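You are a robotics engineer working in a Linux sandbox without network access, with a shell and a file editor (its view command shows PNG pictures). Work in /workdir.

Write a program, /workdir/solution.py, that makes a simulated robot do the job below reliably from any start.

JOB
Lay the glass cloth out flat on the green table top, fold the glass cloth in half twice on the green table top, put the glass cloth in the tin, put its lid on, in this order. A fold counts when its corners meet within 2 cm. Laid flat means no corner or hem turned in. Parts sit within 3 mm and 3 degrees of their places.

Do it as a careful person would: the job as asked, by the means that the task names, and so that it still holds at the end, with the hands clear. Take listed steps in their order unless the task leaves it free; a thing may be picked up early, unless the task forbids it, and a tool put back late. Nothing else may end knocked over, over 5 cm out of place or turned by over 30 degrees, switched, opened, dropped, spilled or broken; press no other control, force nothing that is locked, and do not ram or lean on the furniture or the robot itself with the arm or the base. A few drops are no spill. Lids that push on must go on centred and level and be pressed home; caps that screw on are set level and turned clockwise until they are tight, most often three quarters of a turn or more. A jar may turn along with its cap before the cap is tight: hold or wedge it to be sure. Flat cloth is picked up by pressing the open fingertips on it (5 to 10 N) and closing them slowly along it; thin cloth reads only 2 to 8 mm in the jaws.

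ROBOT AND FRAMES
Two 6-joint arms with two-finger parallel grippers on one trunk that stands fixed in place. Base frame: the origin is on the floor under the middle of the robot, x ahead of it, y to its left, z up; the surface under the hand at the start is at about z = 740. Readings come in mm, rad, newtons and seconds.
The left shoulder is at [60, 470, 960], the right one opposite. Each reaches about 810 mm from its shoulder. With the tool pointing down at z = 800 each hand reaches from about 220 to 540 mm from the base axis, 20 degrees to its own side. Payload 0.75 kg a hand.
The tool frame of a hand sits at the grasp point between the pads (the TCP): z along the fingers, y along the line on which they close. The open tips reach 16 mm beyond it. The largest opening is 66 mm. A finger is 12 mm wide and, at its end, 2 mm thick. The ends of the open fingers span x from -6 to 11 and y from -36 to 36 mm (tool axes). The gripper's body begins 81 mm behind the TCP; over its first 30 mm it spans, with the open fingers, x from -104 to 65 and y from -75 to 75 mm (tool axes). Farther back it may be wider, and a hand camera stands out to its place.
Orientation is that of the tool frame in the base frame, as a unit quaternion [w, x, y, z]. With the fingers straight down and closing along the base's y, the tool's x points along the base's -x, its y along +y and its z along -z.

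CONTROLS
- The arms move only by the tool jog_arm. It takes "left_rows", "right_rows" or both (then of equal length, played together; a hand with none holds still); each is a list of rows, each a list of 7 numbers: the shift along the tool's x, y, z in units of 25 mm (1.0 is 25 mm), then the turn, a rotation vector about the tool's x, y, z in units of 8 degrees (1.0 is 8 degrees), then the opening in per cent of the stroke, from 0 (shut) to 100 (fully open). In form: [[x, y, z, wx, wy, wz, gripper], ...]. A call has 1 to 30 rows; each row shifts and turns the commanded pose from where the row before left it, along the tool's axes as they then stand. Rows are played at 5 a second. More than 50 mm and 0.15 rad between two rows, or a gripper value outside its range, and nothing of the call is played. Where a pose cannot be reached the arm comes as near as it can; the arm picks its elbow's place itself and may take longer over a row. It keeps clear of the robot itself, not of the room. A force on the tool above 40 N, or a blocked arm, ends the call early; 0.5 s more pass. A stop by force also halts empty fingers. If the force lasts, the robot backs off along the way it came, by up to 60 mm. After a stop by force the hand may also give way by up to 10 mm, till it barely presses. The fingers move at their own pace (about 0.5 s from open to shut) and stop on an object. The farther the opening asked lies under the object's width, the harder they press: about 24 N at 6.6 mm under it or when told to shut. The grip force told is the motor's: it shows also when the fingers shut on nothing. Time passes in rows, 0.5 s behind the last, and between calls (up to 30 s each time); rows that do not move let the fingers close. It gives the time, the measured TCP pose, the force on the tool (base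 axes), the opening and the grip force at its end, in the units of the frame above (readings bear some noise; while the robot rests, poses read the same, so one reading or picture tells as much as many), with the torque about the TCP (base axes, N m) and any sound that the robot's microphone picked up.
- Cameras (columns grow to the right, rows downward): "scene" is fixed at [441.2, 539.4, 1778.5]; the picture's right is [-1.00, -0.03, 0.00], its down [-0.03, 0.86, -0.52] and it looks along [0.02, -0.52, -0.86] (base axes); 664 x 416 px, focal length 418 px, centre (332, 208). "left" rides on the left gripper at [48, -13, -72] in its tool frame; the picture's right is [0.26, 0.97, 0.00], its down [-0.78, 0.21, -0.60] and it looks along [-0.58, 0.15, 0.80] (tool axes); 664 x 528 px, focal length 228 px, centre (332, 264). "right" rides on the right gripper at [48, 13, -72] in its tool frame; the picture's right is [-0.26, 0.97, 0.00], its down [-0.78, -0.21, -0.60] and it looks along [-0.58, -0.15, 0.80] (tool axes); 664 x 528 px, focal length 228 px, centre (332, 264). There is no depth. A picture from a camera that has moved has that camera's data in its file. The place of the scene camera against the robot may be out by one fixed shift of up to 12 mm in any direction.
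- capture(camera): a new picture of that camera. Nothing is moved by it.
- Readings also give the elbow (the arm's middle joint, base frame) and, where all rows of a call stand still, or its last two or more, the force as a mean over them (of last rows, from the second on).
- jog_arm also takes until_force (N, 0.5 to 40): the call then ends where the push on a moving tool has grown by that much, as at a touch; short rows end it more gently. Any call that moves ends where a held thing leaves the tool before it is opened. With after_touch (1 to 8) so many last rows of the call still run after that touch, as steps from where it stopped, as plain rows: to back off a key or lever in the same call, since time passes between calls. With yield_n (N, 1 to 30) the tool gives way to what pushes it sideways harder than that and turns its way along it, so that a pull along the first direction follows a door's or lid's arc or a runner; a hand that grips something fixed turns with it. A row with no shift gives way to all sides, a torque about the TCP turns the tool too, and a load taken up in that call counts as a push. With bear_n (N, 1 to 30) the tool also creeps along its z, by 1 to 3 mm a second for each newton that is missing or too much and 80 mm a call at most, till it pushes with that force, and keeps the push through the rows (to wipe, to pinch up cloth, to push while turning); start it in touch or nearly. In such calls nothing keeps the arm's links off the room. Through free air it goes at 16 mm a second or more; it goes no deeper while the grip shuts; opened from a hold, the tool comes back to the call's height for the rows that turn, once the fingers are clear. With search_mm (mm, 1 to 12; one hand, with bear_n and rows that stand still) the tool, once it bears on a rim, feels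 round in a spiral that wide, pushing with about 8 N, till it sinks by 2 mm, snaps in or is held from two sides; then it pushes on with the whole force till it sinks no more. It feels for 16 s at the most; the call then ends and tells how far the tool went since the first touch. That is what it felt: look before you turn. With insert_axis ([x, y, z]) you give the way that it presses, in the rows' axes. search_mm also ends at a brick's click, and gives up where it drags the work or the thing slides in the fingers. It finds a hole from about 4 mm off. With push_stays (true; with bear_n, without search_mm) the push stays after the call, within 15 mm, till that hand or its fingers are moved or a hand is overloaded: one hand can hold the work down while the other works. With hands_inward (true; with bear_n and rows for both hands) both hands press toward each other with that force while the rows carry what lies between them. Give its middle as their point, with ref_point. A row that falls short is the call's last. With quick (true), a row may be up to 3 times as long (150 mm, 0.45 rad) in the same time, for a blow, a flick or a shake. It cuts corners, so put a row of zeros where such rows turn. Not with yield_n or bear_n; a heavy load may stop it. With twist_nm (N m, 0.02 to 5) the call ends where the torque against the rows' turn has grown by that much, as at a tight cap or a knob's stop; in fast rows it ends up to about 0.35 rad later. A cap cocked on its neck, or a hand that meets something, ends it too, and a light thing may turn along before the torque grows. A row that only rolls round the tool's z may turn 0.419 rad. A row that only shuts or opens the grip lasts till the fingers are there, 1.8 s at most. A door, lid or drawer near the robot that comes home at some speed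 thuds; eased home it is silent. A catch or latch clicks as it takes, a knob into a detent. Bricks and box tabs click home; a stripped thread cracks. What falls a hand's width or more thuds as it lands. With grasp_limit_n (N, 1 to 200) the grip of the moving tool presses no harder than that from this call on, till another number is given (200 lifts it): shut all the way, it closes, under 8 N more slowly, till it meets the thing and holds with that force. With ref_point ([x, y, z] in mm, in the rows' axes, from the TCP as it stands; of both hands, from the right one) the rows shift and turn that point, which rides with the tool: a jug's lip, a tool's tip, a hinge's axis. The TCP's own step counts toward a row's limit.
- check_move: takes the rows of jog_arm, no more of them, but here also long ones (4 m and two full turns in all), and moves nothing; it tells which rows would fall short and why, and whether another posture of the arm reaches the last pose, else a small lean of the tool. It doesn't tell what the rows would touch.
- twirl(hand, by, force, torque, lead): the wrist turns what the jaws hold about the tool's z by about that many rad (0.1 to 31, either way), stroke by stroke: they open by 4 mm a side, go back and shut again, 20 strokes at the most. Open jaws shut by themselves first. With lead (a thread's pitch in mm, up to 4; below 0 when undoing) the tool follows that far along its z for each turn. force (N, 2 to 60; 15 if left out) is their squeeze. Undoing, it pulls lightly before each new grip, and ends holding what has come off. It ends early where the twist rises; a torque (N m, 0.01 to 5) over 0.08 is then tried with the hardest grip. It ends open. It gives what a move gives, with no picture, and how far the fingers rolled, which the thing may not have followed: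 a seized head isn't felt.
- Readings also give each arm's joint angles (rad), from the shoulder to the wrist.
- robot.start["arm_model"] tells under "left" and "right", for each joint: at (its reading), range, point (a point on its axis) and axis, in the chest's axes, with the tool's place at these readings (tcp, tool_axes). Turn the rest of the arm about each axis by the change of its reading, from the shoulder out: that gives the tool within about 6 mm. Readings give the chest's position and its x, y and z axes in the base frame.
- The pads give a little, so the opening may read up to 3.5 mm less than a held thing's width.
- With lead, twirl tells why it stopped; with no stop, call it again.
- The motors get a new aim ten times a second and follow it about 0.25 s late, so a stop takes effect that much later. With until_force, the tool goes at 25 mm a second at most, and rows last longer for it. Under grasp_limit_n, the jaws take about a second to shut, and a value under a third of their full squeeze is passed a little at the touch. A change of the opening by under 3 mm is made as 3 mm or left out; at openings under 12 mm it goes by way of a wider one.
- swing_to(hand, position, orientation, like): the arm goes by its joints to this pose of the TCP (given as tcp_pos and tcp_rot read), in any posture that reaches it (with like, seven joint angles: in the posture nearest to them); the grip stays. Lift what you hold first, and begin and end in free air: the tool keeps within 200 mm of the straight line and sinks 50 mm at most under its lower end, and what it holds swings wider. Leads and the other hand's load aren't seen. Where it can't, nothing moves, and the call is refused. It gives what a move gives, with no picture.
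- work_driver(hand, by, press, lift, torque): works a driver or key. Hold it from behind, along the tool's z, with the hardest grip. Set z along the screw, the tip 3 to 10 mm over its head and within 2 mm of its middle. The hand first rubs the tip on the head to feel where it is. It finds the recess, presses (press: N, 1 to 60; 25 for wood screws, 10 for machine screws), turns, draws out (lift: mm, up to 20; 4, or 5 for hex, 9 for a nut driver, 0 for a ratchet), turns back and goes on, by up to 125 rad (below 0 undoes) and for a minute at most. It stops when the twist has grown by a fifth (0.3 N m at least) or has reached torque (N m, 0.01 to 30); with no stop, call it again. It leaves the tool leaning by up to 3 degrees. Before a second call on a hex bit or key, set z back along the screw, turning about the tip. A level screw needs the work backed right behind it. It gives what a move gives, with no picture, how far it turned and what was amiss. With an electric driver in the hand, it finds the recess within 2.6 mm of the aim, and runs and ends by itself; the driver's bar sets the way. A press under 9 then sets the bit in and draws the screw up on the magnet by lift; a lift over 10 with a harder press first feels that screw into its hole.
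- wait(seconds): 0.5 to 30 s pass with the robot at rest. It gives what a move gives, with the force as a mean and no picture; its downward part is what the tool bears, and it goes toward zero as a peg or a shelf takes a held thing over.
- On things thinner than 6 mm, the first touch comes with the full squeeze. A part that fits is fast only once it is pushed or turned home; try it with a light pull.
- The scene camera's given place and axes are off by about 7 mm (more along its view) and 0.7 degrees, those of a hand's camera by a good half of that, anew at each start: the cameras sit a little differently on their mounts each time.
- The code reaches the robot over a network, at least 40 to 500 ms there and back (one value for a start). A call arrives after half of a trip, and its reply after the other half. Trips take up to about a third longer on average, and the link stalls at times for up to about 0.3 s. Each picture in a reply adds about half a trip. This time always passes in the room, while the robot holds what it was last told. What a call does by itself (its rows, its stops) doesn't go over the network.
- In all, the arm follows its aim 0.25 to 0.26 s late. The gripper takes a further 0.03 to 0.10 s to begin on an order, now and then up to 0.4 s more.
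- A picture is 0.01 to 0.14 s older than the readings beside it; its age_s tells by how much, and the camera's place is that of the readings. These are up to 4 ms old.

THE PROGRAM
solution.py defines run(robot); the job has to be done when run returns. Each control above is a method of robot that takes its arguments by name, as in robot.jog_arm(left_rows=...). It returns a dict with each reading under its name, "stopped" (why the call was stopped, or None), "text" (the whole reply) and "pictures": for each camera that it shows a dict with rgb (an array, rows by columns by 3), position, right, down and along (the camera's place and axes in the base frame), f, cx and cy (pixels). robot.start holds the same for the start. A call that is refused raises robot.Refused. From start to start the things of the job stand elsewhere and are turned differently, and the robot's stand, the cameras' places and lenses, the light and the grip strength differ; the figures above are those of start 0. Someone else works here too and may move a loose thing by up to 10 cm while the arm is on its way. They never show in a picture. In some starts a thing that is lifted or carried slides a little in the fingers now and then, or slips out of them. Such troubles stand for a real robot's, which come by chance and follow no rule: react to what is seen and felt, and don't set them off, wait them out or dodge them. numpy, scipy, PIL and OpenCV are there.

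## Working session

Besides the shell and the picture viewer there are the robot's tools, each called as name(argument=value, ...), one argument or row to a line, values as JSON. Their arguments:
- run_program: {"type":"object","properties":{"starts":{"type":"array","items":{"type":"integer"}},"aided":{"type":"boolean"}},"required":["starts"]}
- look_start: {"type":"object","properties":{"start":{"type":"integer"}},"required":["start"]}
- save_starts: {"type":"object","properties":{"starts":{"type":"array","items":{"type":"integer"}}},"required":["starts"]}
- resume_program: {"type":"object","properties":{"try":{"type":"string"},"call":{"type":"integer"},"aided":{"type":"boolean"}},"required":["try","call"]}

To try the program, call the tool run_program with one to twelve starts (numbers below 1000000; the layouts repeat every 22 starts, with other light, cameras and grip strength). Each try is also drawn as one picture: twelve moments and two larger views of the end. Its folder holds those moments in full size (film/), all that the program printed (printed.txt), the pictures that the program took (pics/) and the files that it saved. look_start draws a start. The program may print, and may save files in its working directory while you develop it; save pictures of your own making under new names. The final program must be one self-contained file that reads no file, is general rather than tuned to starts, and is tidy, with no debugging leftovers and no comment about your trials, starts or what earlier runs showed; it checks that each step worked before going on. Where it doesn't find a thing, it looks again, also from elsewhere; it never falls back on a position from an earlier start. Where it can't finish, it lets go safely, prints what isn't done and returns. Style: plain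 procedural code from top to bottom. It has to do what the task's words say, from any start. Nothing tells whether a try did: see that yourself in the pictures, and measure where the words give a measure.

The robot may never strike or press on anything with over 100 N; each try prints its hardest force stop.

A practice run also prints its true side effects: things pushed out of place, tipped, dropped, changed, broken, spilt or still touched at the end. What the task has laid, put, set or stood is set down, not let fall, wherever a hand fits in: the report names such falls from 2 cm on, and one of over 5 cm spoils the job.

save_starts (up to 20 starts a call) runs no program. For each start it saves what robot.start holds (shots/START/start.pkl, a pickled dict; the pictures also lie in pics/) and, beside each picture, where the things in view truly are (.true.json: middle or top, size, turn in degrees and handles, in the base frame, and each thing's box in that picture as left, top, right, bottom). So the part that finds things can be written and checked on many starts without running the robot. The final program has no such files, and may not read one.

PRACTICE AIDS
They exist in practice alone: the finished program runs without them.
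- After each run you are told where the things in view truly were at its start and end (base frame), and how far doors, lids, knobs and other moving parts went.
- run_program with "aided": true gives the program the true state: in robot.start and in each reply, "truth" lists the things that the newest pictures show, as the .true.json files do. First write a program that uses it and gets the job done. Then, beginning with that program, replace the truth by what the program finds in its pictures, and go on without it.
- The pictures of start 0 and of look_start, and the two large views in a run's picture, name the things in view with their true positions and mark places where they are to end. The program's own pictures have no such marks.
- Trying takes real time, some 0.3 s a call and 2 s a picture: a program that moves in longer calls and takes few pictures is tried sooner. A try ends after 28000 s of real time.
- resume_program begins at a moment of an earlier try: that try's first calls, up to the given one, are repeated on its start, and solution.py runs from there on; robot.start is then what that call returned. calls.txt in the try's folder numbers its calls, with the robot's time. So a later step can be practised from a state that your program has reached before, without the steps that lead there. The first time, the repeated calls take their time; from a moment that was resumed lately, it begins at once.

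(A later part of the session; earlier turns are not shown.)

View /workdir/view/a.png

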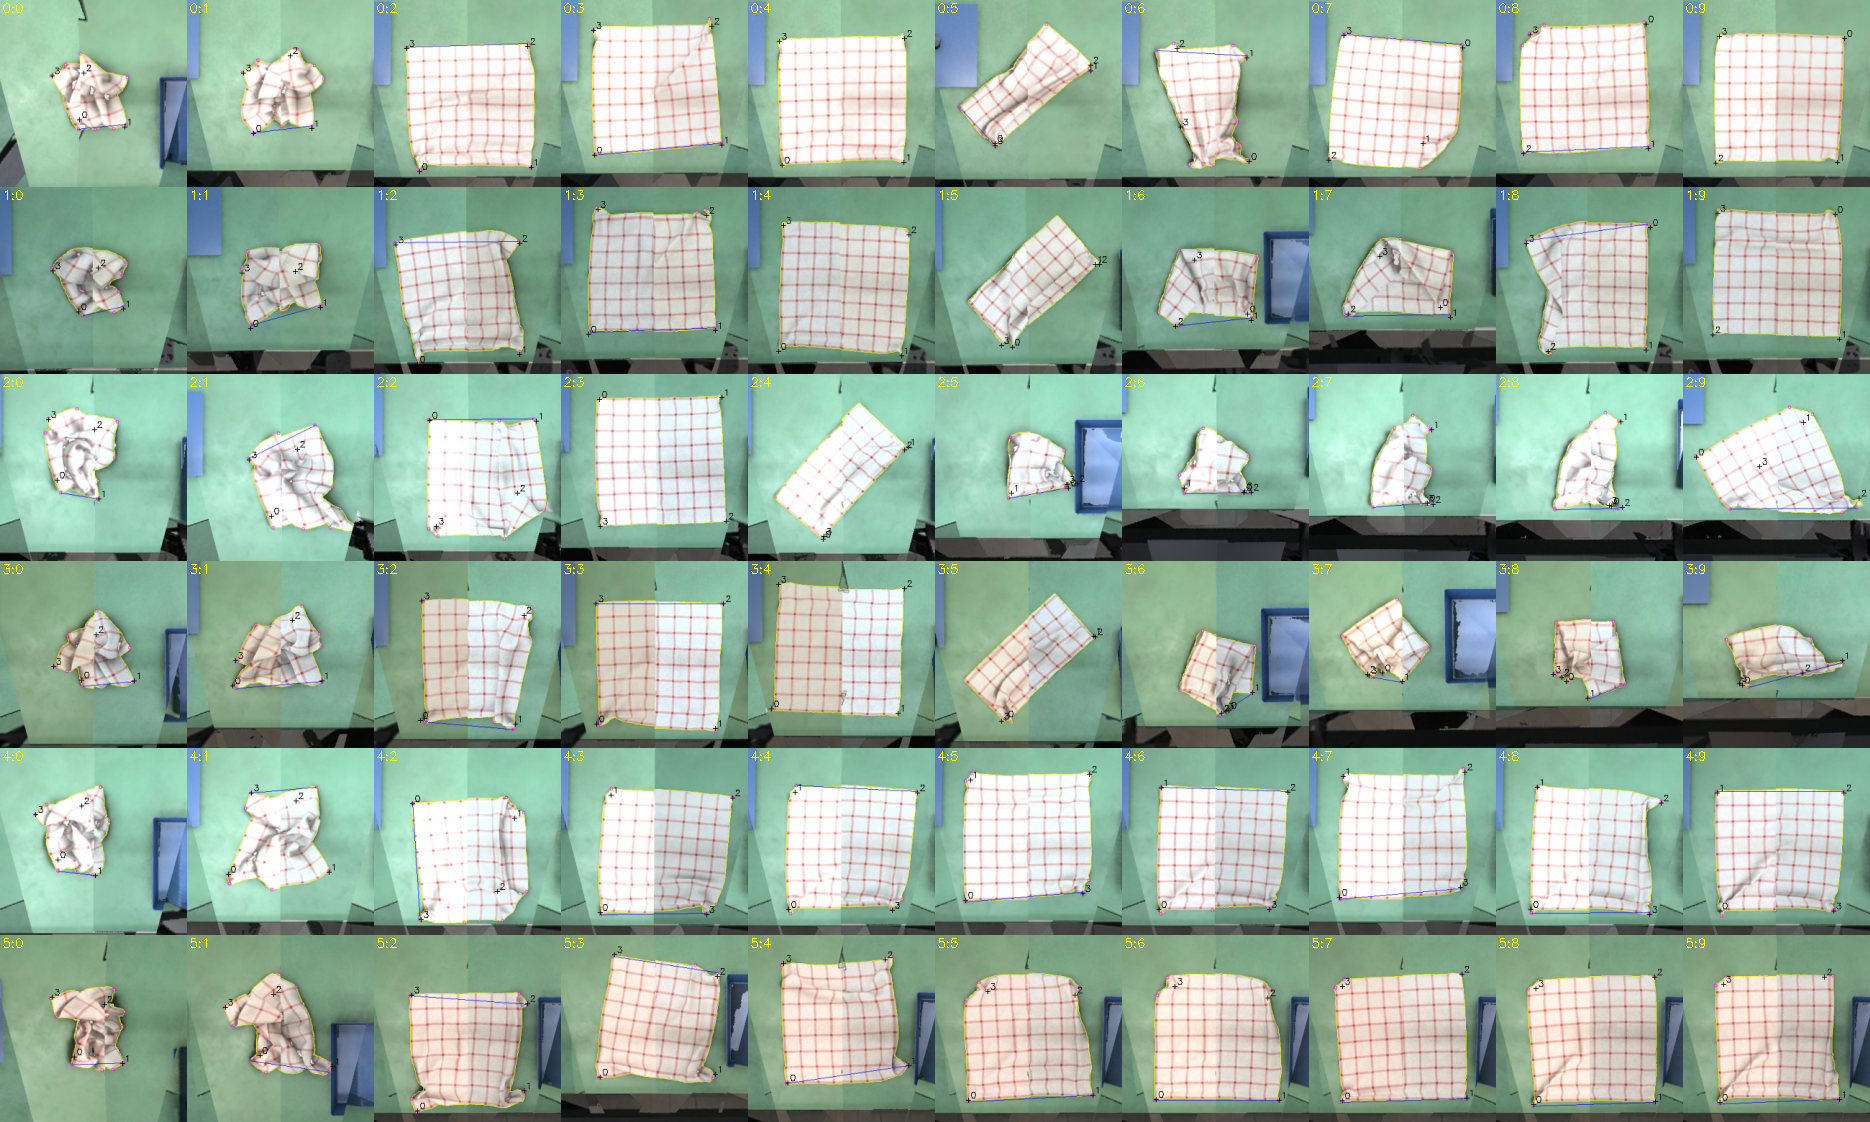

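View /workdir/view/b.png

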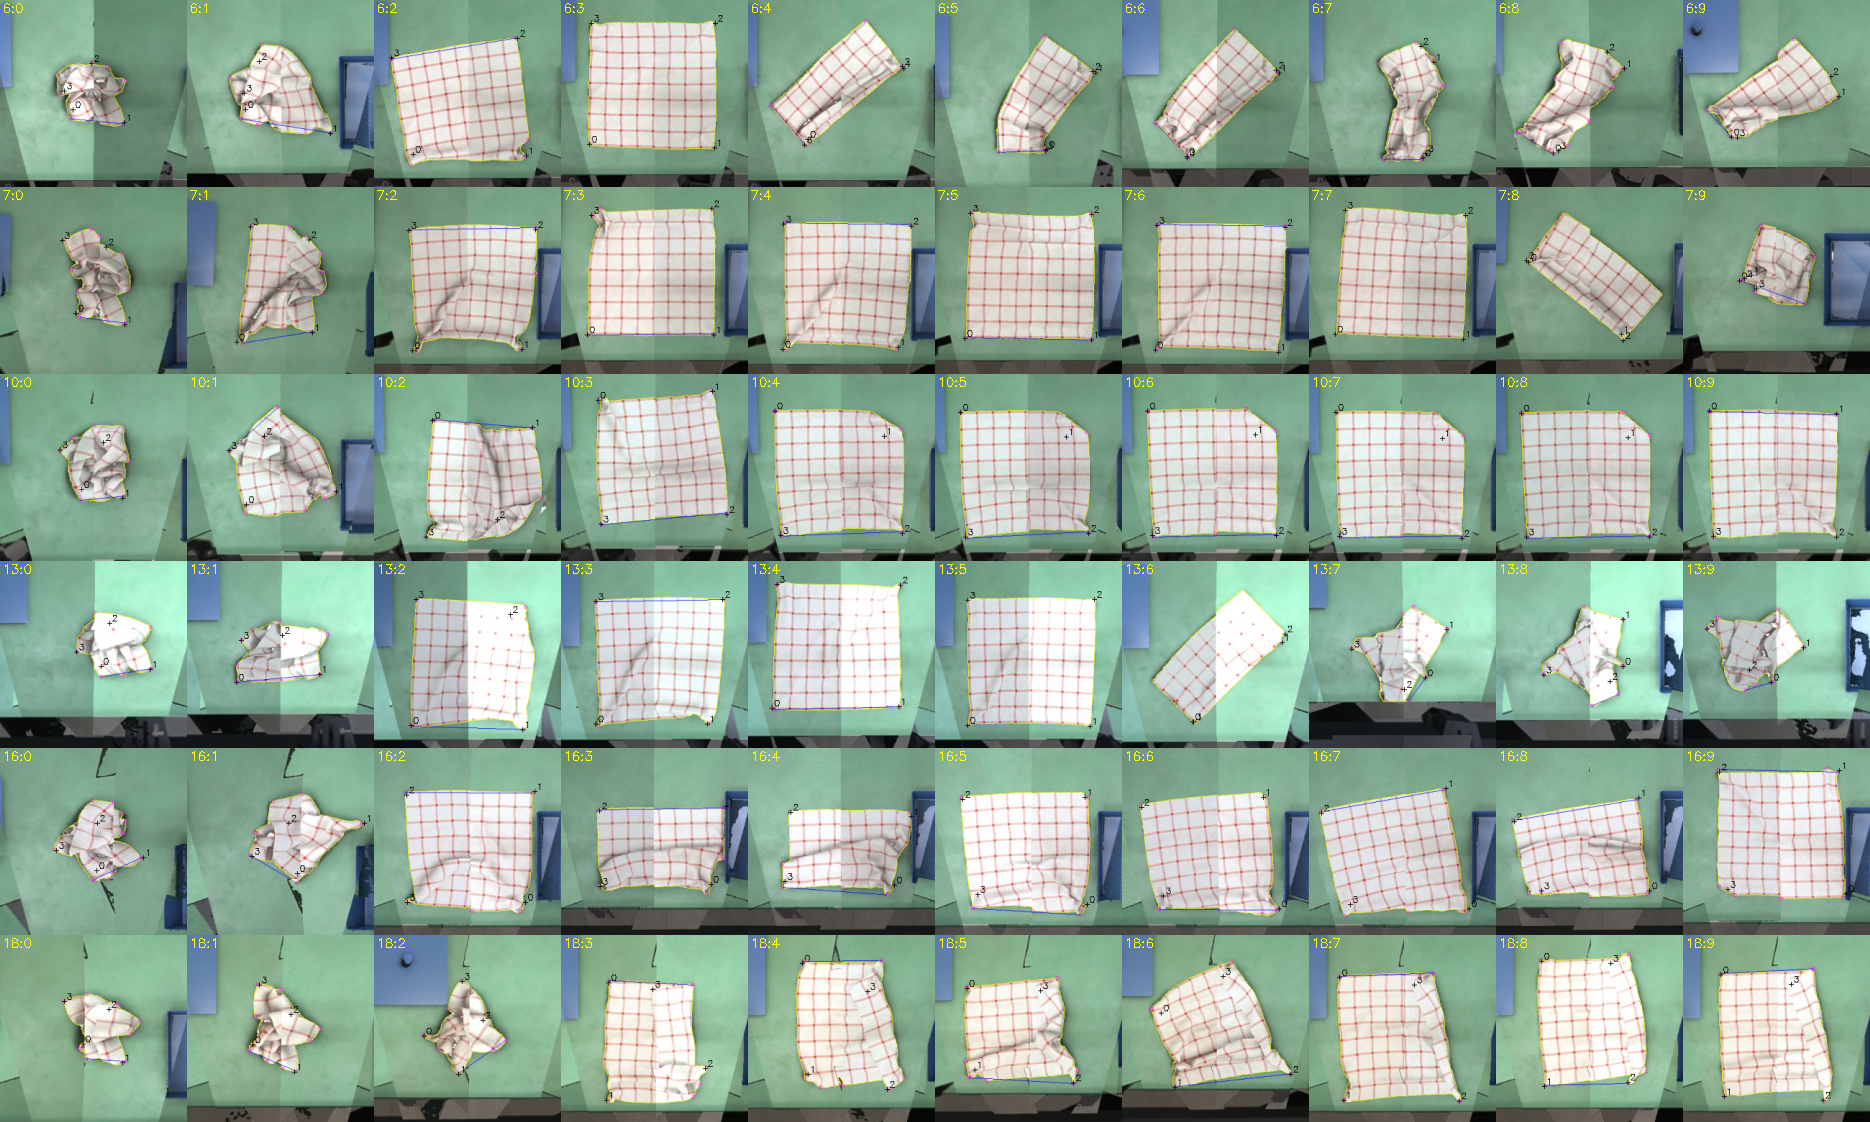

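```bash
cd /workdir; ls; ls dev dev/parts; wc -l dev/parts/*; ls runs | tail -15
```

```text
cnt
dev
pics
runs
shots
solution.py
start0
view
dev:
build.sh
c1.py
c2.py
c3.py
c4.py
c5.py
c6.py
cp.py
dbg.py
dl.py
e1.py
e2.py
e3.py
e4.py
ed.py
fake.py
lg.sh
lib0.py
m.py
mv.py
off.py
parts
parts_v1
parts_v2
parts_v3
parts_v4
parts_v5
pin.py
pp.py
rel.py
rounds.py
sol.py
summ.py
sv.py
t1.py
t2.py
t3.py
t4.py
v1.py
x1.py
x10.py
x11.py
x12.py
x13.py
x2.py
x3.py
x4.py
x5.py
x6.py
x7.py
x8.py
x9.py

dev/parts:
p1.py
p2.py
p3.py
p4.py
p5.py
p6.py
p7.py
p9.py
  401 dev/parts/p1.py
  241 dev/parts/p2.py
  104 dev/parts/p3.py
  147 dev/parts/p4.py
  455 dev/parts/p5.py
  144 dev/parts/p6.py
  174 dev/parts/p7.py
   77 dev/parts/p9.py
 1743 total
026_start9
027_start9
028_start9
029_start0
029_start1
029_start10
029_start13
029_start16
029_start18
029_start2
029_start3
029_start4
029_start5
029_start6
029_start7
```

```bash
cd /workdir; cat dev/parts/p1* dev/parts/p5*
```

```text
"""Lay the glass cloth flat, fold it twice, put it in the tin and put the lid on.

Lengths are in mm and angles in degrees; places are in the base frame. The pose
of a hand is the point between its fingertips together with the tool's axes.
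"""
import cv2
import numpy as np
from scipy.ndimage import gaussian_filter1d, map_coordinates
from scipy.optimize import least_squares
from scipy.spatial.transform import Rotation

HANDS = ("left", "right")
SIDE = {"left": 1.0, "right": -1.0}
OTHER = {"left": "right", "right": "left"}
UP = np.array([0.0, 0.0, 1.0])

# The arms and their grippers.
UPPER_ARM, FOREARM, WRIST_TO_TCP = 305.9, 300.0, 200.0
STROKE = 66.0
TIP = np.array([4.0, 0.0, 16.0])
GRIPPER_HULL = np.array([[x, s * y, z] for s in (1, -1) for x, y, z in (
    (56, 27, -64), (68, 27, -80), (20, 75, -81), (-20, 75, -81),
    (-104, 25, -81), (-132, 25, -105), (18, 45, -40), (-18, 45, -40))], float)
FINGER_HULL = np.array([[4, y, z] for y in (-16, 16) for z in (16, -24)], float)
GRIPPER_BALLS = np.array([
    (0, 0, -5, 20), (0, 22, -50, 20), (0, -22, -50, 20), (58, 0, -76, 32), (-50, 0, -118, 20),
    (-102, 0, -116, 33), (0, 0, -130, 38), (0, 0, -165, 40), (0, 0, -200, 45),
    *((0, y, -95, 22) for y in (-60, -30, 0, 30, 60))], float)
BALL_RADII = np.r_[GRIPPER_BALLS[:, 3], np.full(5, 48.0)]
STAND_FRONT, STAND_TOP = 184.0, 865.0

# The things of the job.
TABLE = 740.0
CLOTH = 346.0
TIN_HALF, TIN_RIM = 112.7, 790.0
LID_HALF, LID_PLATE, KNOB_TOP, KNOB_WIDTH = 114.0, 751.0, 774.0, 24.0

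state = {}


class Unfinished(Exception):
    """A step of the job cannot be done."""


# ---------------------------------------------------------------- geometry

def unit(v):
    return np.asarray(v, float) / (np.linalg.norm(v, axis=-1, keepdims=True) + 1e-9)


def dot(a, b):
    return (a * b).sum(axis=-1)


def distance(a, b):
    return np.linalg.norm(np.subtract(a, b), axis=-1)


def at(xy, z):
    return np.array([xy[0], xy[1], z], float)


def direction(angle):
    return np.array([np.cos(np.radians(angle)), np.sin(np.radians(angle))])


def bearing(v):
    return np.degrees(np.arctan2(v[1], v[0]))


def wrapped(angle, period=360.0):
    return (angle + period / 2) % period - period / 2


def about_z(angle):
    return Rotation.from_euler("z", angle, degrees=True).as_matrix()


def tool_axes(heading, tilt=0.0, roll=0.0):
    """Fingers down, leaning by tilt toward heading and closing across it; roll leans them sideways."""
    angles = np.stack(np.broadcast_arrays(heading, roll, np.negative(tilt)), axis=-1)
    return Rotation.from_euler("ZXY", angles, degrees=True).as_matrix() @ np.diag([-1.0, 1.0, -1.0])


def heading_of(axes):
    return bearing(axes[:, 1]) - 90


def angle_between(axes, other):
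    return np.degrees(np.arccos(np.clip(((axes * other).sum(axis=(-1, -2)) - 1) / 2, -1, 1)))


# ---------------------------------------------------------------- arm model

def azimuth(hand, place):
    return bearing(np.asarray(place)[:2] - state["shoulder"][hand][:2])


def joint_lines(hand, tcp, axes):
    """Axis and a point on it for each of the six joints, from the shoulder out."""
    shoulder, fingers = state["shoulder"][hand], axes[..., 2]
    wrist = tcp - WRIST_TO_TCP * fingers
    arm = wrist - shoulder
    out, span = unit(arm * [1, 1, 0]), np.linalg.norm(arm, axis=-1)
    cosine = (span ** 2 + UPPER_ARM ** 2 - FOREARM ** 2) / (2 * span * UPPER_ARM)
    rise = (np.arctan2(arm[..., 2], dot(arm, out)) + np.arccos(np.minimum(cosine, 1.0)))[..., None]
    elbow = shoulder + UPPER_ARM * (np.cos(rise) * out + np.sin(rise) * UP)
    forearm, across = unit(wrist - elbow), np.cross(UP, out)
    return [(UP, shoulder), (across, shoulder), (across, elbow), (forearm, wrist),
            (unit(np.cross(forearm, fingers)), wrist), (fingers, wrist)]


def wrist_roll(hand, tip, axes):
    bend = joint_lines(hand, tip - axes @ TIP, axes)[4][0]
    return np.degrees(np.arctan2(dot(bend, axes[..., 0]), dot(bend, axes[..., 1])))


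def within_reach(hand, tip, axes, margin=0.0):
    lines = joint_lines(hand, tip - axes @ TIP, axes)
    (_, shoulder), (across, _), (_, elbow), (forearm, wrist), (bend, _), (fingers, _) = lines
    return ((distance(wrist, shoulder) < 586 - margin) & (elbow[..., 2] > shoulder[2] + 60)
            & (dot(forearm, fingers) > -0.5) & (dot(forearm, fingers) < 0.975)
            & (dot(bend, across) > 0.25) & (np.abs(wrist_roll(hand, tip, axes)) < 150))


def misalignment(lines, offsets):
    """Rigid motion of the tool that results from offsets of the joint readings."""
    turn, shift = np.eye(3), np.zeros(3)
    for (axis, point), offset in list(zip(lines, offsets))[::-1]:
        step = cv2.Rodrigues(np.radians(offset) * axis)[0]
        turn, shift = step @ turn, step @ (shift - point) + point
    return turn, shift


def read_pose(hand):
    w, x, y, z = state["readings"][hand + "_tcp_rot"]
    return (np.array(state["readings"][hand + "_tcp_pos"], float),
            Rotation.from_quat([x, y, z, w]).as_matrix())


def corrected(hand, tcp, axes):
    turn, shift = misalignment(joint_lines(hand, tcp, axes), state["offsets"][hand])
    return turn @ (tcp + axes @ TIP) + shift, turn @ axes


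def pose_of(hand):
    """Where the fingertips truly are."""
    return corrected(hand, *read_pose(hand))


def aim_of(hand):
    """Where the fingertips were last sent."""
    return corrected(hand, *state["aim"][hand])


def as_read(hand, tip, axes):
    """The readings at which the fingertips truly have this pose."""
    tcp, read = tip - axes @ TIP, axes
    for _ in range(4):
        turn, shift = misalignment(joint_lines(hand, tcp, read), state["offsets"][hand])
        tcp, read = turn.T @ (tip - axes @ TIP - shift), turn.T @ axes
    return tcp, read


def turn_between(hand, start, end):
    """The turn from one pose to another (in tool axes) that does not pass the wrist's stop."""
    turn = Rotation.from_matrix(start[1].T @ end[1]).as_rotvec()
    (base, roll), (last_base, last_roll) = (
        (azimuth(hand, tip), wrapped(heading_of(axes) - azimuth(hand, tip)))
        for tip, axes in (start[:2], end[:2]))
    if abs(wrapped(last_base - base) + last_roll - roll) > 180:
        turn -= 2 * np.pi * unit(turn)
    return turn


def on_gripper(tip, axes, points):
    """Where points given in the tool's frame are."""
    return tip + (points - TIP) @ np.swapaxes(axes, -1, -2)


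def clear_of_things(tip, axes):
    """Whether the gripper stays off the table, the stand and the tin's walls."""
    body, fingers = on_gripper(tip, axes, GRIPPER_HULL), on_gripper(tip, axes, FINGER_HULL)
    blocked = (body[..., 2] < TABLE + 20) | (body[..., 0] < STAND_FRONT) & (body[..., 2] < STAND_TOP)
    blocked = blocked.any(axis=-1)
    for points, inside in ((body, 0), (fingers, TIN_HALF - 12)) if "tin" in state else ():
        off_centre = square_distance(points[..., :2], state["tin"])
        blocked |= ((off_centre > inside) & (off_centre < TIN_HALF + 12)
                    & (points[..., 2] < TIN_RIM + 10)).any(axis=-1)
    return ~blocked


def square_distance(points, place):
    """Half the side of the square about place (x, y, yaw) on which each point lies."""
    return np.abs((points - place[:2]) @ about_z(place[2])[:2, :2]).max(axis=-1)


def least_tilt(hand, tip, heading, low=0, high=45, margin=0.0):
    """The most upright tilt with which the hand gets there, or None."""
    for tilt in range(low, high + 1, 3):
        axes = tool_axes(heading, tilt)
        if within_reach(hand, tip, axes, margin):
            return tilt if clear_of_things(tip, axes) else None
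    return None


def arm_balls(hand, tip, axes):
    """The centres of balls with BALL_RADII that cover the gripper and the forearm."""
    (_, elbow), (_, wrist) = joint_lines(hand, tip - axes @ TIP, axes)[2:4]
    return np.concatenate([on_gripper(tip, axes, GRIPPER_BALLS[:, :3]),
                           np.linspace(wrist, elbow, 6, axis=-2)[..., 1:, :]], axis=-2)


def gap_between(one, other):
    """The free space between two arms given as balls; one may be a stack of them."""
    return (distance(one[..., None, :], other) - BALL_RADII[:, None] - BALL_RADII).min(axis=(-1, -2))


def postures(hand, tip, candidates, costs, margin=0.0):
    """Those of the candidate axes with which a hand can be at tip and their costs, cheapest first."""
    usable = within_reach(hand, tip, candidates, margin) & clear_of_things(tip, candidates)
    order = np.flatnonzero(usable & np.isfinite(costs))
    order = order[np.argsort(costs[order])][:500]
    return candidates[order], costs[order]


def keep_apart(tips, ways):
    """The cheapest postures in which the hands don't touch, as (axes by hand, cost), or None."""
    if not all(len(costs) for _, costs in ways.values()):
        return None
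    if len(ways) == 1:
        (hand, (candidates, costs)), = ways.items()
        return {hand: candidates[0]}, costs[0]
    (left, left_costs), (right, right_costs) = ways["left"], ways["right"]
    left_balls = arm_balls("left", tips["left"], left)
    best, least = None, np.inf
    for axes, cost, balls in zip(right, right_costs, arm_balls("right", tips["right"], right)):
        count = np.searchsorted(left_costs, least - cost)
        if count == 0:
            break
        gaps = gap_between(left_balls[:count], balls)
        totals = np.where(gaps > 20, cost + left_costs[:count] + 1.5 * np.maximum(40 - gaps, 0), np.inf)
        if totals.min() < least:
            best, least = {"left": left[np.argmin(totals)], "right": axes}, totals.min()
    return best and (best, least)


# ---------------------------------------------------------------- moving

def grip_width(hand):
    return state["readings"][hand + "_grip_width"]


def follow(paths, speed=240.0, rest=0, **options):
    """Take hands through their waypoints (tip, axes, opening); None keeps a value.

    The hands' paths have equally many waypoints and are played together.
    Returns False if the motion was stopped early.
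    """
    rows = {hand: [] for hand in paths}
    for waypoints in zip(*paths.values()):
        legs, count = {}, 1
        for hand, (tip, axes, opening) in zip(paths, waypoints):
            last_tip, last_axes = aim_of(hand)
            goal = as_read(hand, last_tip if tip is None else np.asarray(tip, float),
                           last_axes if axes is None else axes)
            start = state["aim"][hand]
            shift = goal[0] - start[0]
            turn = turn_between(hand, start, goal)
            count = max(count, int(np.linalg.norm(shift) / (speed / 5)) + 1,
                        int(np.degrees(np.linalg.norm(turn)) / 8.4) + 1)
            legs[hand] = (start[1], shift, turn)
            state["aim"][hand] = goal
            if opening is not None:
                state["opening"][hand] = min(100.0, 100.0 * opening / STROKE)
        for hand, (axes, shift, turn) in legs.items():
            for _ in range(count):
                row = [*(axes.T @ shift / count / 25), *(np.degrees(turn) / count / 8)]
                rows[hand].append([float(v) for v in row + [state["opening"][hand]]])
                axes = axes @ cv2.Rodrigues(turn / count)[0]
    for hand in rows:
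        rows[hand] += [[0.0] * 6 + [float(state["opening"][hand])]] * rest
    arrived = True
    for first in range(0, len(next(iter(rows.values()))), 30):
        batch = {hand + "_rows": rows[hand][first:first + 30] for hand in rows}
        reply = state["readings"] = state["robot"].jog_arm(**batch, **options)
        arrived = not reply["stopped"] and "out of reach" not in reply["text"]
        if not arrived:
            break
    if not arrived or any(distance(read_pose(hand)[0], state["aim"][hand][0]) > 45 for hand in paths):
        note("LOST", reply["stopped"], [(h, read_pose(h)[0], state["aim"][h][0]) for h in paths], [l for l in reply["text"].split("\n") if not l.startswith(("left_", "right_", "chest", "time", "truth"))][:3])  #D
        lose_aim(paths)
        arrived = False
    trace(paths)  #D
    return arrived


def lose_aim(hands):
    """After a motion that ended early, all that is known of the hands' aims is where they are."""
    for hand in hands:
        state["aim"][hand] = read_pose(hand)
        state["adrift"].add(hand)


def regain_aim(hand):
    """Send a hand in free air to its aim outright, so that later steps start from a known pose."""
    tcp, axes = state["aim"][hand]
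    try:
        state["readings"] = state["robot"].swing_to(
            hand=hand, position=tcp.tolist(), like=list(state["readings"][hand + "_joint angles"]),
            orientation=np.roll(Rotation.from_matrix(axes).as_quat(), 1).tolist())
        state["adrift"].discard(hand)
    except state["robot"].Refused as refusal:
        note("REFUSED", refusal)  #D
        pass


def move(goals, speed=240.0, rest=0, **options):
    return follow({hand: [goal] for hand, goal in goals.items()}, speed, rest, **options)


def set_grip(hands, opening):
    """Open or shut the fingers; if a stop halts them on the way, they are told again."""
    return any(move({hand: (None, None, opening) for hand in hands}, rest=2) for _ in range(3))


def home_in(goals, tolerance=1.5, tries=3):
    """Bring resting fingertips onto their goals, which friction and weight hold them off.

    A goal without a height leaves the height as it is.
    """
    for _ in range(tries):
        steps = {}
        for hand, goal in goals.items():
            miss = np.zeros(3)
            miss[:len(goal)] = goal - pose_of(hand)[0][:len(goal)]
            if np.linalg.norm(miss) > tolerance:
                steps[hand] = (aim_of(hand)[0] + miss, None, None)
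        if not steps or not move(steps, speed=100):
            break


def parking(hand):
    """A pose back over the stand, out of the scene camera's view of the table."""
    return np.array([150.0, SIDE[hand] * 200, 930.0]), tool_axes(-SIDE[hand] * 70), STROKE


def drawn_in(hand, tip, axes):
    """The tip, or if the arm can't stretch so far, a point that much nearer the shoulder."""
    inward = at(unit(state["shoulder"][hand][:2] - tip[:2]), 0)
    return next((tip + step * inward for step in range(0, 90, 10)
                 if within_reach(hand, tip + step * inward, axes)), tip)


def route(hand, start, goal, height):
    """Waypoints from one pose to another by way of that height."""
    far = distance(goal[0][:2], start[0][:2]) > 60
    rise, over = (drawn_in(hand, at(tip, max(tip[2], height)), axes) if far else tip
                  for tip, axes in (start[:2], goal[:2]))
    return [(rise, start[1], None), (over, *goal[1:]), goal]


def crowding(stages, height):
    """How badly the arms get in each other's way if they go to these goals in turn."""
    poses, total = {hand: aim_of(hand) for hand in HANDS}, 0.0
    for goals in stages:
        paths = {hand: route(hand, poses[hand], goals[hand], height) for hand in goals}
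        for leg in range(3):
            ends = dict(poses, **{hand: paths[hand][leg][:2] for hand in goals})
< truncated lines 370-546 >
... shows how far the arms trail; the second comes the same way and allows for it.
    """
    def descend(places, **options):
        follow({hand: [(at(place + 9 * direction(azimuth(hand, place) + 90), TABLE + 42),
                        axes[hand], spots[hand]["opening"]), (at(place, TABLE + 24), None, None),
                       (at(place, TABLE + 11 + 2 * spots[hand]["layers"]), None, None)]
                for hand, place in places.items()}, speed=130, **options)

    aims = {hand: pinch_place(spot, axes[hand]) for hand, spot in spots.items()}
    descend(aims)
    places = {hand: 2 * aim - pose_of(hand)[0][:2] for hand, aim in aims.items()}
    descend(places, rest=3)
    note("landing", {hand: pose_of(hand)[0] - at(aim, TABLE) for hand, aim in aims.items()})  #D
    press(places)
    state["pressed"].update({hand: snap(hand) for hand in aims})
    close_slowly(spots)
    note("closed", {hand: (pose_of(hand)[0] - at(aim, TABLE), grip_width(hand), wrapped(heading_of(axes[hand]) - spots[hand]["inward"], 180)) for hand, aim in aims.items()})  #D
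    move({hand: (at(place, TABLE + 14), None, None) for hand, place in places.items()}, speed=60)


def take(spots):
    """Look closely at spots and pinch them. Returns whether all are held."""
    axes, _ = plan_pinch(spots) or (None, None)
    if not axes or not travel({hand: over(spots[hand], axes[hand]) for hand in spots}, height=865.0):
        return False
    seen = {hand: corner_below(hand, spot) for hand, spot in spots.items()}
    if not all(seen.values()):
        state["failed"] += [spots[hand]["place"] for hand in spots if not seen[hand]]
        return False
    spots = seen
    if not all(within_reach(hand, at(pinch_place(spot, axes[hand]), TABLE), axes[hand])
               for hand, spot in spots.items()):
        axes, _ = plan_pinch(spots) or (None, None)
        if not axes:
            return False
    pinch(spots, axes)
    for _ in range(2):
        empty = [hand for hand in spots if not holds_cloth(hand)]
        if not empty:
            break
        note("EMPTY", empty)  #D
        move({hand: over(spots[hand], axes[hand]) for hand in empty})
        for hand in empty:
            spot = corner_below(hand, spots[hand]) or spots[hand]
            spots[hand] = dict(spot, opening=min(spot["opening"] + 6, STROKE), margin=spot["margin"] + 3)
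        pinch({hand: spots[hand] for hand in empty}, axes)
    if all(holds_cloth(hand) for hand in spots):
        state["failed"] = []
        return True
    state["failed"] += [spots[hand]["place"] for hand in spots if not holds_cloth(hand)]
    let_go(spots)
    return False


def let_go(hands, floor=TABLE):
    """Open the fingers just over the table and draw them up out of the cloth."""
    move({hand: (at(aim_of(hand)[0], floor + 4 + 17 * abs(aim_of(hand)[1][2, 1])), None, None)
          for hand in hands}, speed=100)
    set_grip(hands, 42)
    tips = {hand: at(aim_of(hand)[0], floor + 90) for hand in hands}
    room = {hand: 40 * unit(tips[hand] - tips.get(OTHER[hand], tips[hand])) for hand in hands}
    follow({hand: [(drawn_in(hand, tip, aim_of(hand)[1]), None, None)
                   for tip in (tips[hand] - 40 * UP, tips[hand] + room[hand] * (hands_apart() < 220))]
            for hand in hands}, speed=150)


def slide(start, shift, floor=TABLE):
    """Press the open fingertips on the cloth at start and slide it over the floor."""
    for hand in sorted(HANDS, key=lambda hand: -SIDE[hand] * (start[1] + shift[1] / 2)):
        heading = azimuth(hand, start)
        tilts = [least_tilt(hand, at(place, floor), heading, margin=8) for place in (start, start + shift)]
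        if None not in tilts:
            park([OTHER[hand]])
            travel({hand: (at(start, floor + 90), tool_axes(heading, max(tilts)), 50)})
            move({hand: (at(start, floor + 20), None, None)}, speed=100, rest=3)
            press({hand: start}, floor)
            follow({hand: [(aim_of(hand)[0] + at(shift, 0), None, None),
                           (at(start + shift, floor + 90), None, None)]}, speed=60)
            return
    raise Unfinished("the cloth is out of reach")


def plan_carry(stations, start=None):
    """Paths through stations (tips by hand) that twist the held cloth least, and their cost.

    Stations out of reach are left out; the cost is then endless.
    """
    def run_of(tips):
        return bearing(tips["left"] - tips["right"]) if len(tips) == 2 else 0.0

    poses = dict(start or {hand: aim_of(hand) for hand in stations[0]})
    paths, total = {hand: [] for hand in poses}, 0.0
    first_run = run_of({hand: tip for hand, (tip, _) in poses.items()})
    grip = {hand: heading_of(axes) - first_run for hand, (_, axes) in poses.items()}
    for tips in stations:
        ways = {}
        for hand, (last_tip, last_axes) in poses.items():
            wanted = grip[hand] + run_of(tips)
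            candidates = about_z(wanted) @ CARRYING_AXES
            costs = (0.4 * angle_between(candidates, tool_axes(wanted)) + [0.35, 0, 0.25] @ np.abs(CARRYING_ANGLES)
                     + 0.25 * angle_between(candidates, last_axes))
            unwinding = np.abs(wrist_roll(hand, tips[hand], candidates) - wrist_roll(hand, last_tip, last_axes))
            ways[hand] = postures(hand, tips[hand], candidates, np.where(unwinding < 130, costs, np.inf))
        plan = keep_apart(tips, ways)
        total += plan[1] if plan else np.inf
        if plan:
            for hand in poses:
                poses[hand] = tips[hand], plan[0][hand]
                paths[hand].append((*poses[hand], None))
    return paths, total


def carry(stations, speed):
    """Take the held cloth through stations. Returns whether it is still held."""
    paths, _ = plan_carry(stations)
    if all(paths.values()):
        follow(paths, speed)
    return all(holds_cloth(hand) for hand in paths)


def dragging(ends, back, drop, floor=TABLE):
    """Stations on which cloth that hangs down by drop is dragged out from ends + back to ends."""
    return [{hand: at(end[:2] + share * np.asarray(back), floor + 7 + rise * drop)
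             for hand, end in ends.items()} for share, rise in
            ((1.0, 1.11), (0.98, 1.02), (0.75, 0.82), (0.5, 0.55), (0.25, 0.24), (0.1, 0.07), (0.03, 0.01), (0, 0))]


def abreast(x, z, span):
    """Tips for both hands holding a hem crosswise, z over the table."""
    return {hand: np.array([x, state["middle"] + SIDE[hand] * span / 2, TABLE + z]) for hand in HANDS}


def hands_apart():
    return np.linalg.norm(pose_of("left")[0] - pose_of("right")[0])


# ---------------------------------------------------------------- laying it flat

def lies_flat(view, leeway):
    """Whether the cloth is a full square with straight hems and all its corners out."""
    corners = view["area"] > 0.9 * CLOTH ** 2 and rectangle(view, 0)
    note("flat?", corners and [np.array([c[k] for c in corners]) for k in ("side", "missing", "bend")])  #D
    return (bool(corners) and view["area"] > (1.015 - 0.004 * leeway) * CLOTH ** 2
            and all(corner["side"] > CLOTH - 5 - leeway and corner["missing"] < 11 + leeway
                    and corner["bend"] < 7 + leeway for corner in corners))


def bluntness(corner):
    return np.maximum(corner["angles"] - 95, 0).mean()


def failures_at(corner):
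    """A cost for each time that pinching has failed there."""
    return 20 * sum(distance(corner["place"], place) < 25 for place in state["failed"])


def likely_hems(view, luck):
    """The pairs of corners that most likely end one hem, the best first.

    In a heap the corners nearest the robot lie free. After the cloth has been laid,
    the corners that hung down (far: 1, near: -1) are cleaner than those that were held.
    """
    corners, around = corners_of(view), len(view["outline"])
    heaped = view["area"] < 0.45 * CLOTH ** 2
    for corner in corners:
        ahead = corner["place"][0] - view["centre"][0]
        corner["doubt"] = luck() + failures_at(corner) + (
            0.5 * bluntness(corner) + 0.4 * ahead if heaped else bluntness(corner) - 0.025 * ahead * state["hung"])
    options = []
    for left in corners:
        for right in corners:
            gap = left["place"] - right["place"]
            apart = abs(wrapped(left["index"] - right["index"], around)) / around
            askew = abs(wrapped(bearing(gap) - 90))
            if 60 < np.linalg.norm(gap) < CLOTH + 25 and askew < 115:
                options.append((left["doubt"] + right["doubt"] + 0.2 * askew
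                                + 200 * max(abs(apart - 0.24) - 0.06, 0),
                                {"left": corner_spot(left), "right": corner_spot(right)}))
    options.sort(key=lambda option: option[0])
    note("options", [(o[0], o[1]["left"]["place"], o[1]["right"]["place"]) for o in options[:3]])  #D
    draw("survey", view, [c["place"] for c in corners], [(o[1]["left"]["place"], o[1]["right"]["place"]) for o in options[:1]])  #D
    return [hem for _, hem in options[:5]]


def length_of(hem):
    return np.linalg.norm(hem["left"]["place"] - hem["right"]["place"])


def pull_corner(pulls):
    """Do the cheapest of the pulls (cost, corner, where to) that a hand can."""
    for _, corner, end in sorted(pulls, key=lambda pull: pull[0] + failures_at(pull[1])):
        if (end[0] < NEAR_HEM + 55 or square_distance(end, state["tin"]) < TIN_HALF + 35
                or square_distance(end, state["lid"]) < LID_HALF + 25):
            continue
        spot, stations = corner_spot(corner), [at(end, TABLE + 20)]
        for hand in sorted(HANDS, key=lambda hand: -SIDE[hand] * (corner["place"][1] + end[1])):
            plan = plan_pinch({hand: spot})
            if plan and plan_carry([{hand: stations[0]}], {hand: over(spot, plan[0][hand])[:2]})[1] < np.inf:
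                note("pull", hand, corner["place"], end)  #D
                park([OTHER[hand]])
                if take({hand: spot}):
                    carry([{hand: tip} for tip in [aim_of(hand)[0] + 35 * UP] + stations], 120)
                    let_go([hand])
                return
    raise Unfinished("the cloth is out of reach")


def part_corners(view, hem):
    """Draw one end of a hem away from the other, so that there is room for both hands."""
    pulls = []
    for hand, corner in hem.items():
        for angle in range(0, 360, 20):
            for length in (90, 130):
                end = corner["place"] + length * direction(angle)
                gain = (np.linalg.norm(end - hem[OTHER[hand]]["place"])
                        + 0.3 * np.linalg.norm(end - view["centre"]))
                remote = np.linalg.norm(end - [360.0, state["middle"] / 2])
                pulls.append((bluntness(corner) - gain + 0.3 * remote, corner, end))
    pull_corner(pulls)


def fetch_cloth(view, luck):
    """Draw the cloth by one corner toward where both hands reach it."""
    way = np.array([410.0, state["middle"] / 2]) - view["centre"]
    way = way if np.linalg.norm(way) > 40 else 90 * direction(180 + 10 * luck())
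    pull_corner([(0.3 * bluntness(corner) - (corner["place"] - view["centre"]) @ unit(way) + luck(),
                  corner, np.maximum(corner["place"] + way + 25 * unit(way), [NEAR_HEM + 60, -np.inf]))
                 for corner in corners_of(view, widest=165)])


def stretch_hem():
    """Lift the cloth clear of the table and part the hands until its hem is just taut.

    Returns how far apart they are then, or None if the cloth slips out.
    """
    tips = {hand: aim_of(hand)[0] for hand in HANDS}
    span = min(hands_apart() - 8, CLOTH - 75)
    middle = (tips["left"] + tips["right"]) / 2
    lifted = {hand: middle + span / 2 * unit(tips[hand] - middle) + 80 * UP for hand in HANDS}
    held = carry([lifted, abreast(440, 200, span), abreast(440, 400, span)], 220)
    while held and span < CLOTH + 40:
        span += 24 if span < CLOTH - 100 else 12
        held = carry([abreast(440, 400, span)], 120)
        note("span", span, hands_apart(), span - hands_apart())  #D
        if held and span - hands_apart() > 14:
            return hands_apart() + 2
    return span if held else None


def lay_out(span, inward, short):
    """Drag the hanging cloth onto the table, toward the robot or away from it, and let go.

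    Laid short, its far hem ends up nearer the robot. Returns about where its centre lies.
    """
    near = NEAR_HEM + 16
    if inward:
        runs = [(x, near) for x in range(520 if short else 700, 400, -20)]
    else:
        runs = [(NEAR_HEM - 12, x) for x in range(610, 400, -15)]
    for start, end in runs:
        stations = dragging(abreast(end, 0, span), [start - end, 0], CLOTH - 10)
        if plan_carry([stations[0], stations[-1]])[1] < 260:
            break
    note("lay", start, end)  #D
    if not carry(stations[:1], 200):
        return set_down()
    true_cloth("hang", True)  #D
    carry(stations[1:], 200)
    let_go(HANDS)
    return np.array([end + (1 if inward else -1) * min(abs(start - end), CLOTH) / 2, state["middle"]])


def set_down():
    """After a slip, put back what a hand has barely lifted, or drag it out so that its corners come to show."""
    note("SLIPPED", {hand: (pose_of(hand)[0], grip_width(hand)) for hand in HANDS})  #D
    holding = [hand for hand in HANDS if holds_cloth(hand)]
    if len(holding) != 1:
        return let_go(holding) if holding else None
    hand, empty = holding[0], OTHER[holding[0]]
    tip, axes = aim_of(empty)
    move({empty: (drawn_in(empty, tip + [0, 60 * SIDE[empty], 60], axes), None, STROKE)})
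    if aim_of(hand)[0][2] < TABLE + 170:
        carry([{hand: at(tip_in(state["pressed"][hand]), TABLE + 20)}], 120)
    else:
        park([empty])
        end = {hand: np.array([NEAR_HEM + 45, state["middle"] + 20 * SIDE[hand]])}
        carry(dragging(end, [330, 0], 1.25 * CLOTH), 200)
    let_go([hand])


def spread(view, luck):
    """One step toward a flat cloth: hang it by a hem and drag it out, or draw it to where that can be done.

    Returns about where it lies then, or None.
    """
    hems, centre = likely_hems(view, luck), view["centre"]
    hem = next((hem for hem in hems if plan_pinch(hem)), None)
    opened, may_pull = view["area"] > 0.6 * CLOTH ** 2, state["pulls"] < 2
    if hems and length_of(hems[0]) < 150 and abs(centre[1] - state["middle"] / 2) < 170 and may_pull:
        part_corners(view, hems[0])
        state["pulls"] += 1
    elif hem is None or not opened and hem is not hems[0] and may_pull:
        fetch_cloth(view, luck)
        centre, state["hung"], state["pulls"] = None, 0, state["pulls"] + 1
    elif take(hem):
        run = hem["left"]["place"] - hem["right"]["place"]
        inward = not opened or (centre - hem["right"]["place"]) @ [run[1], -run[0]] > 0
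        span = stretch_hem()
        centre = lay_out(span, inward, hem is not hems[0]) if span else set_down()
        state["hung"], state["pulls"] = 1 if inward else -1, 0
    return centre
```

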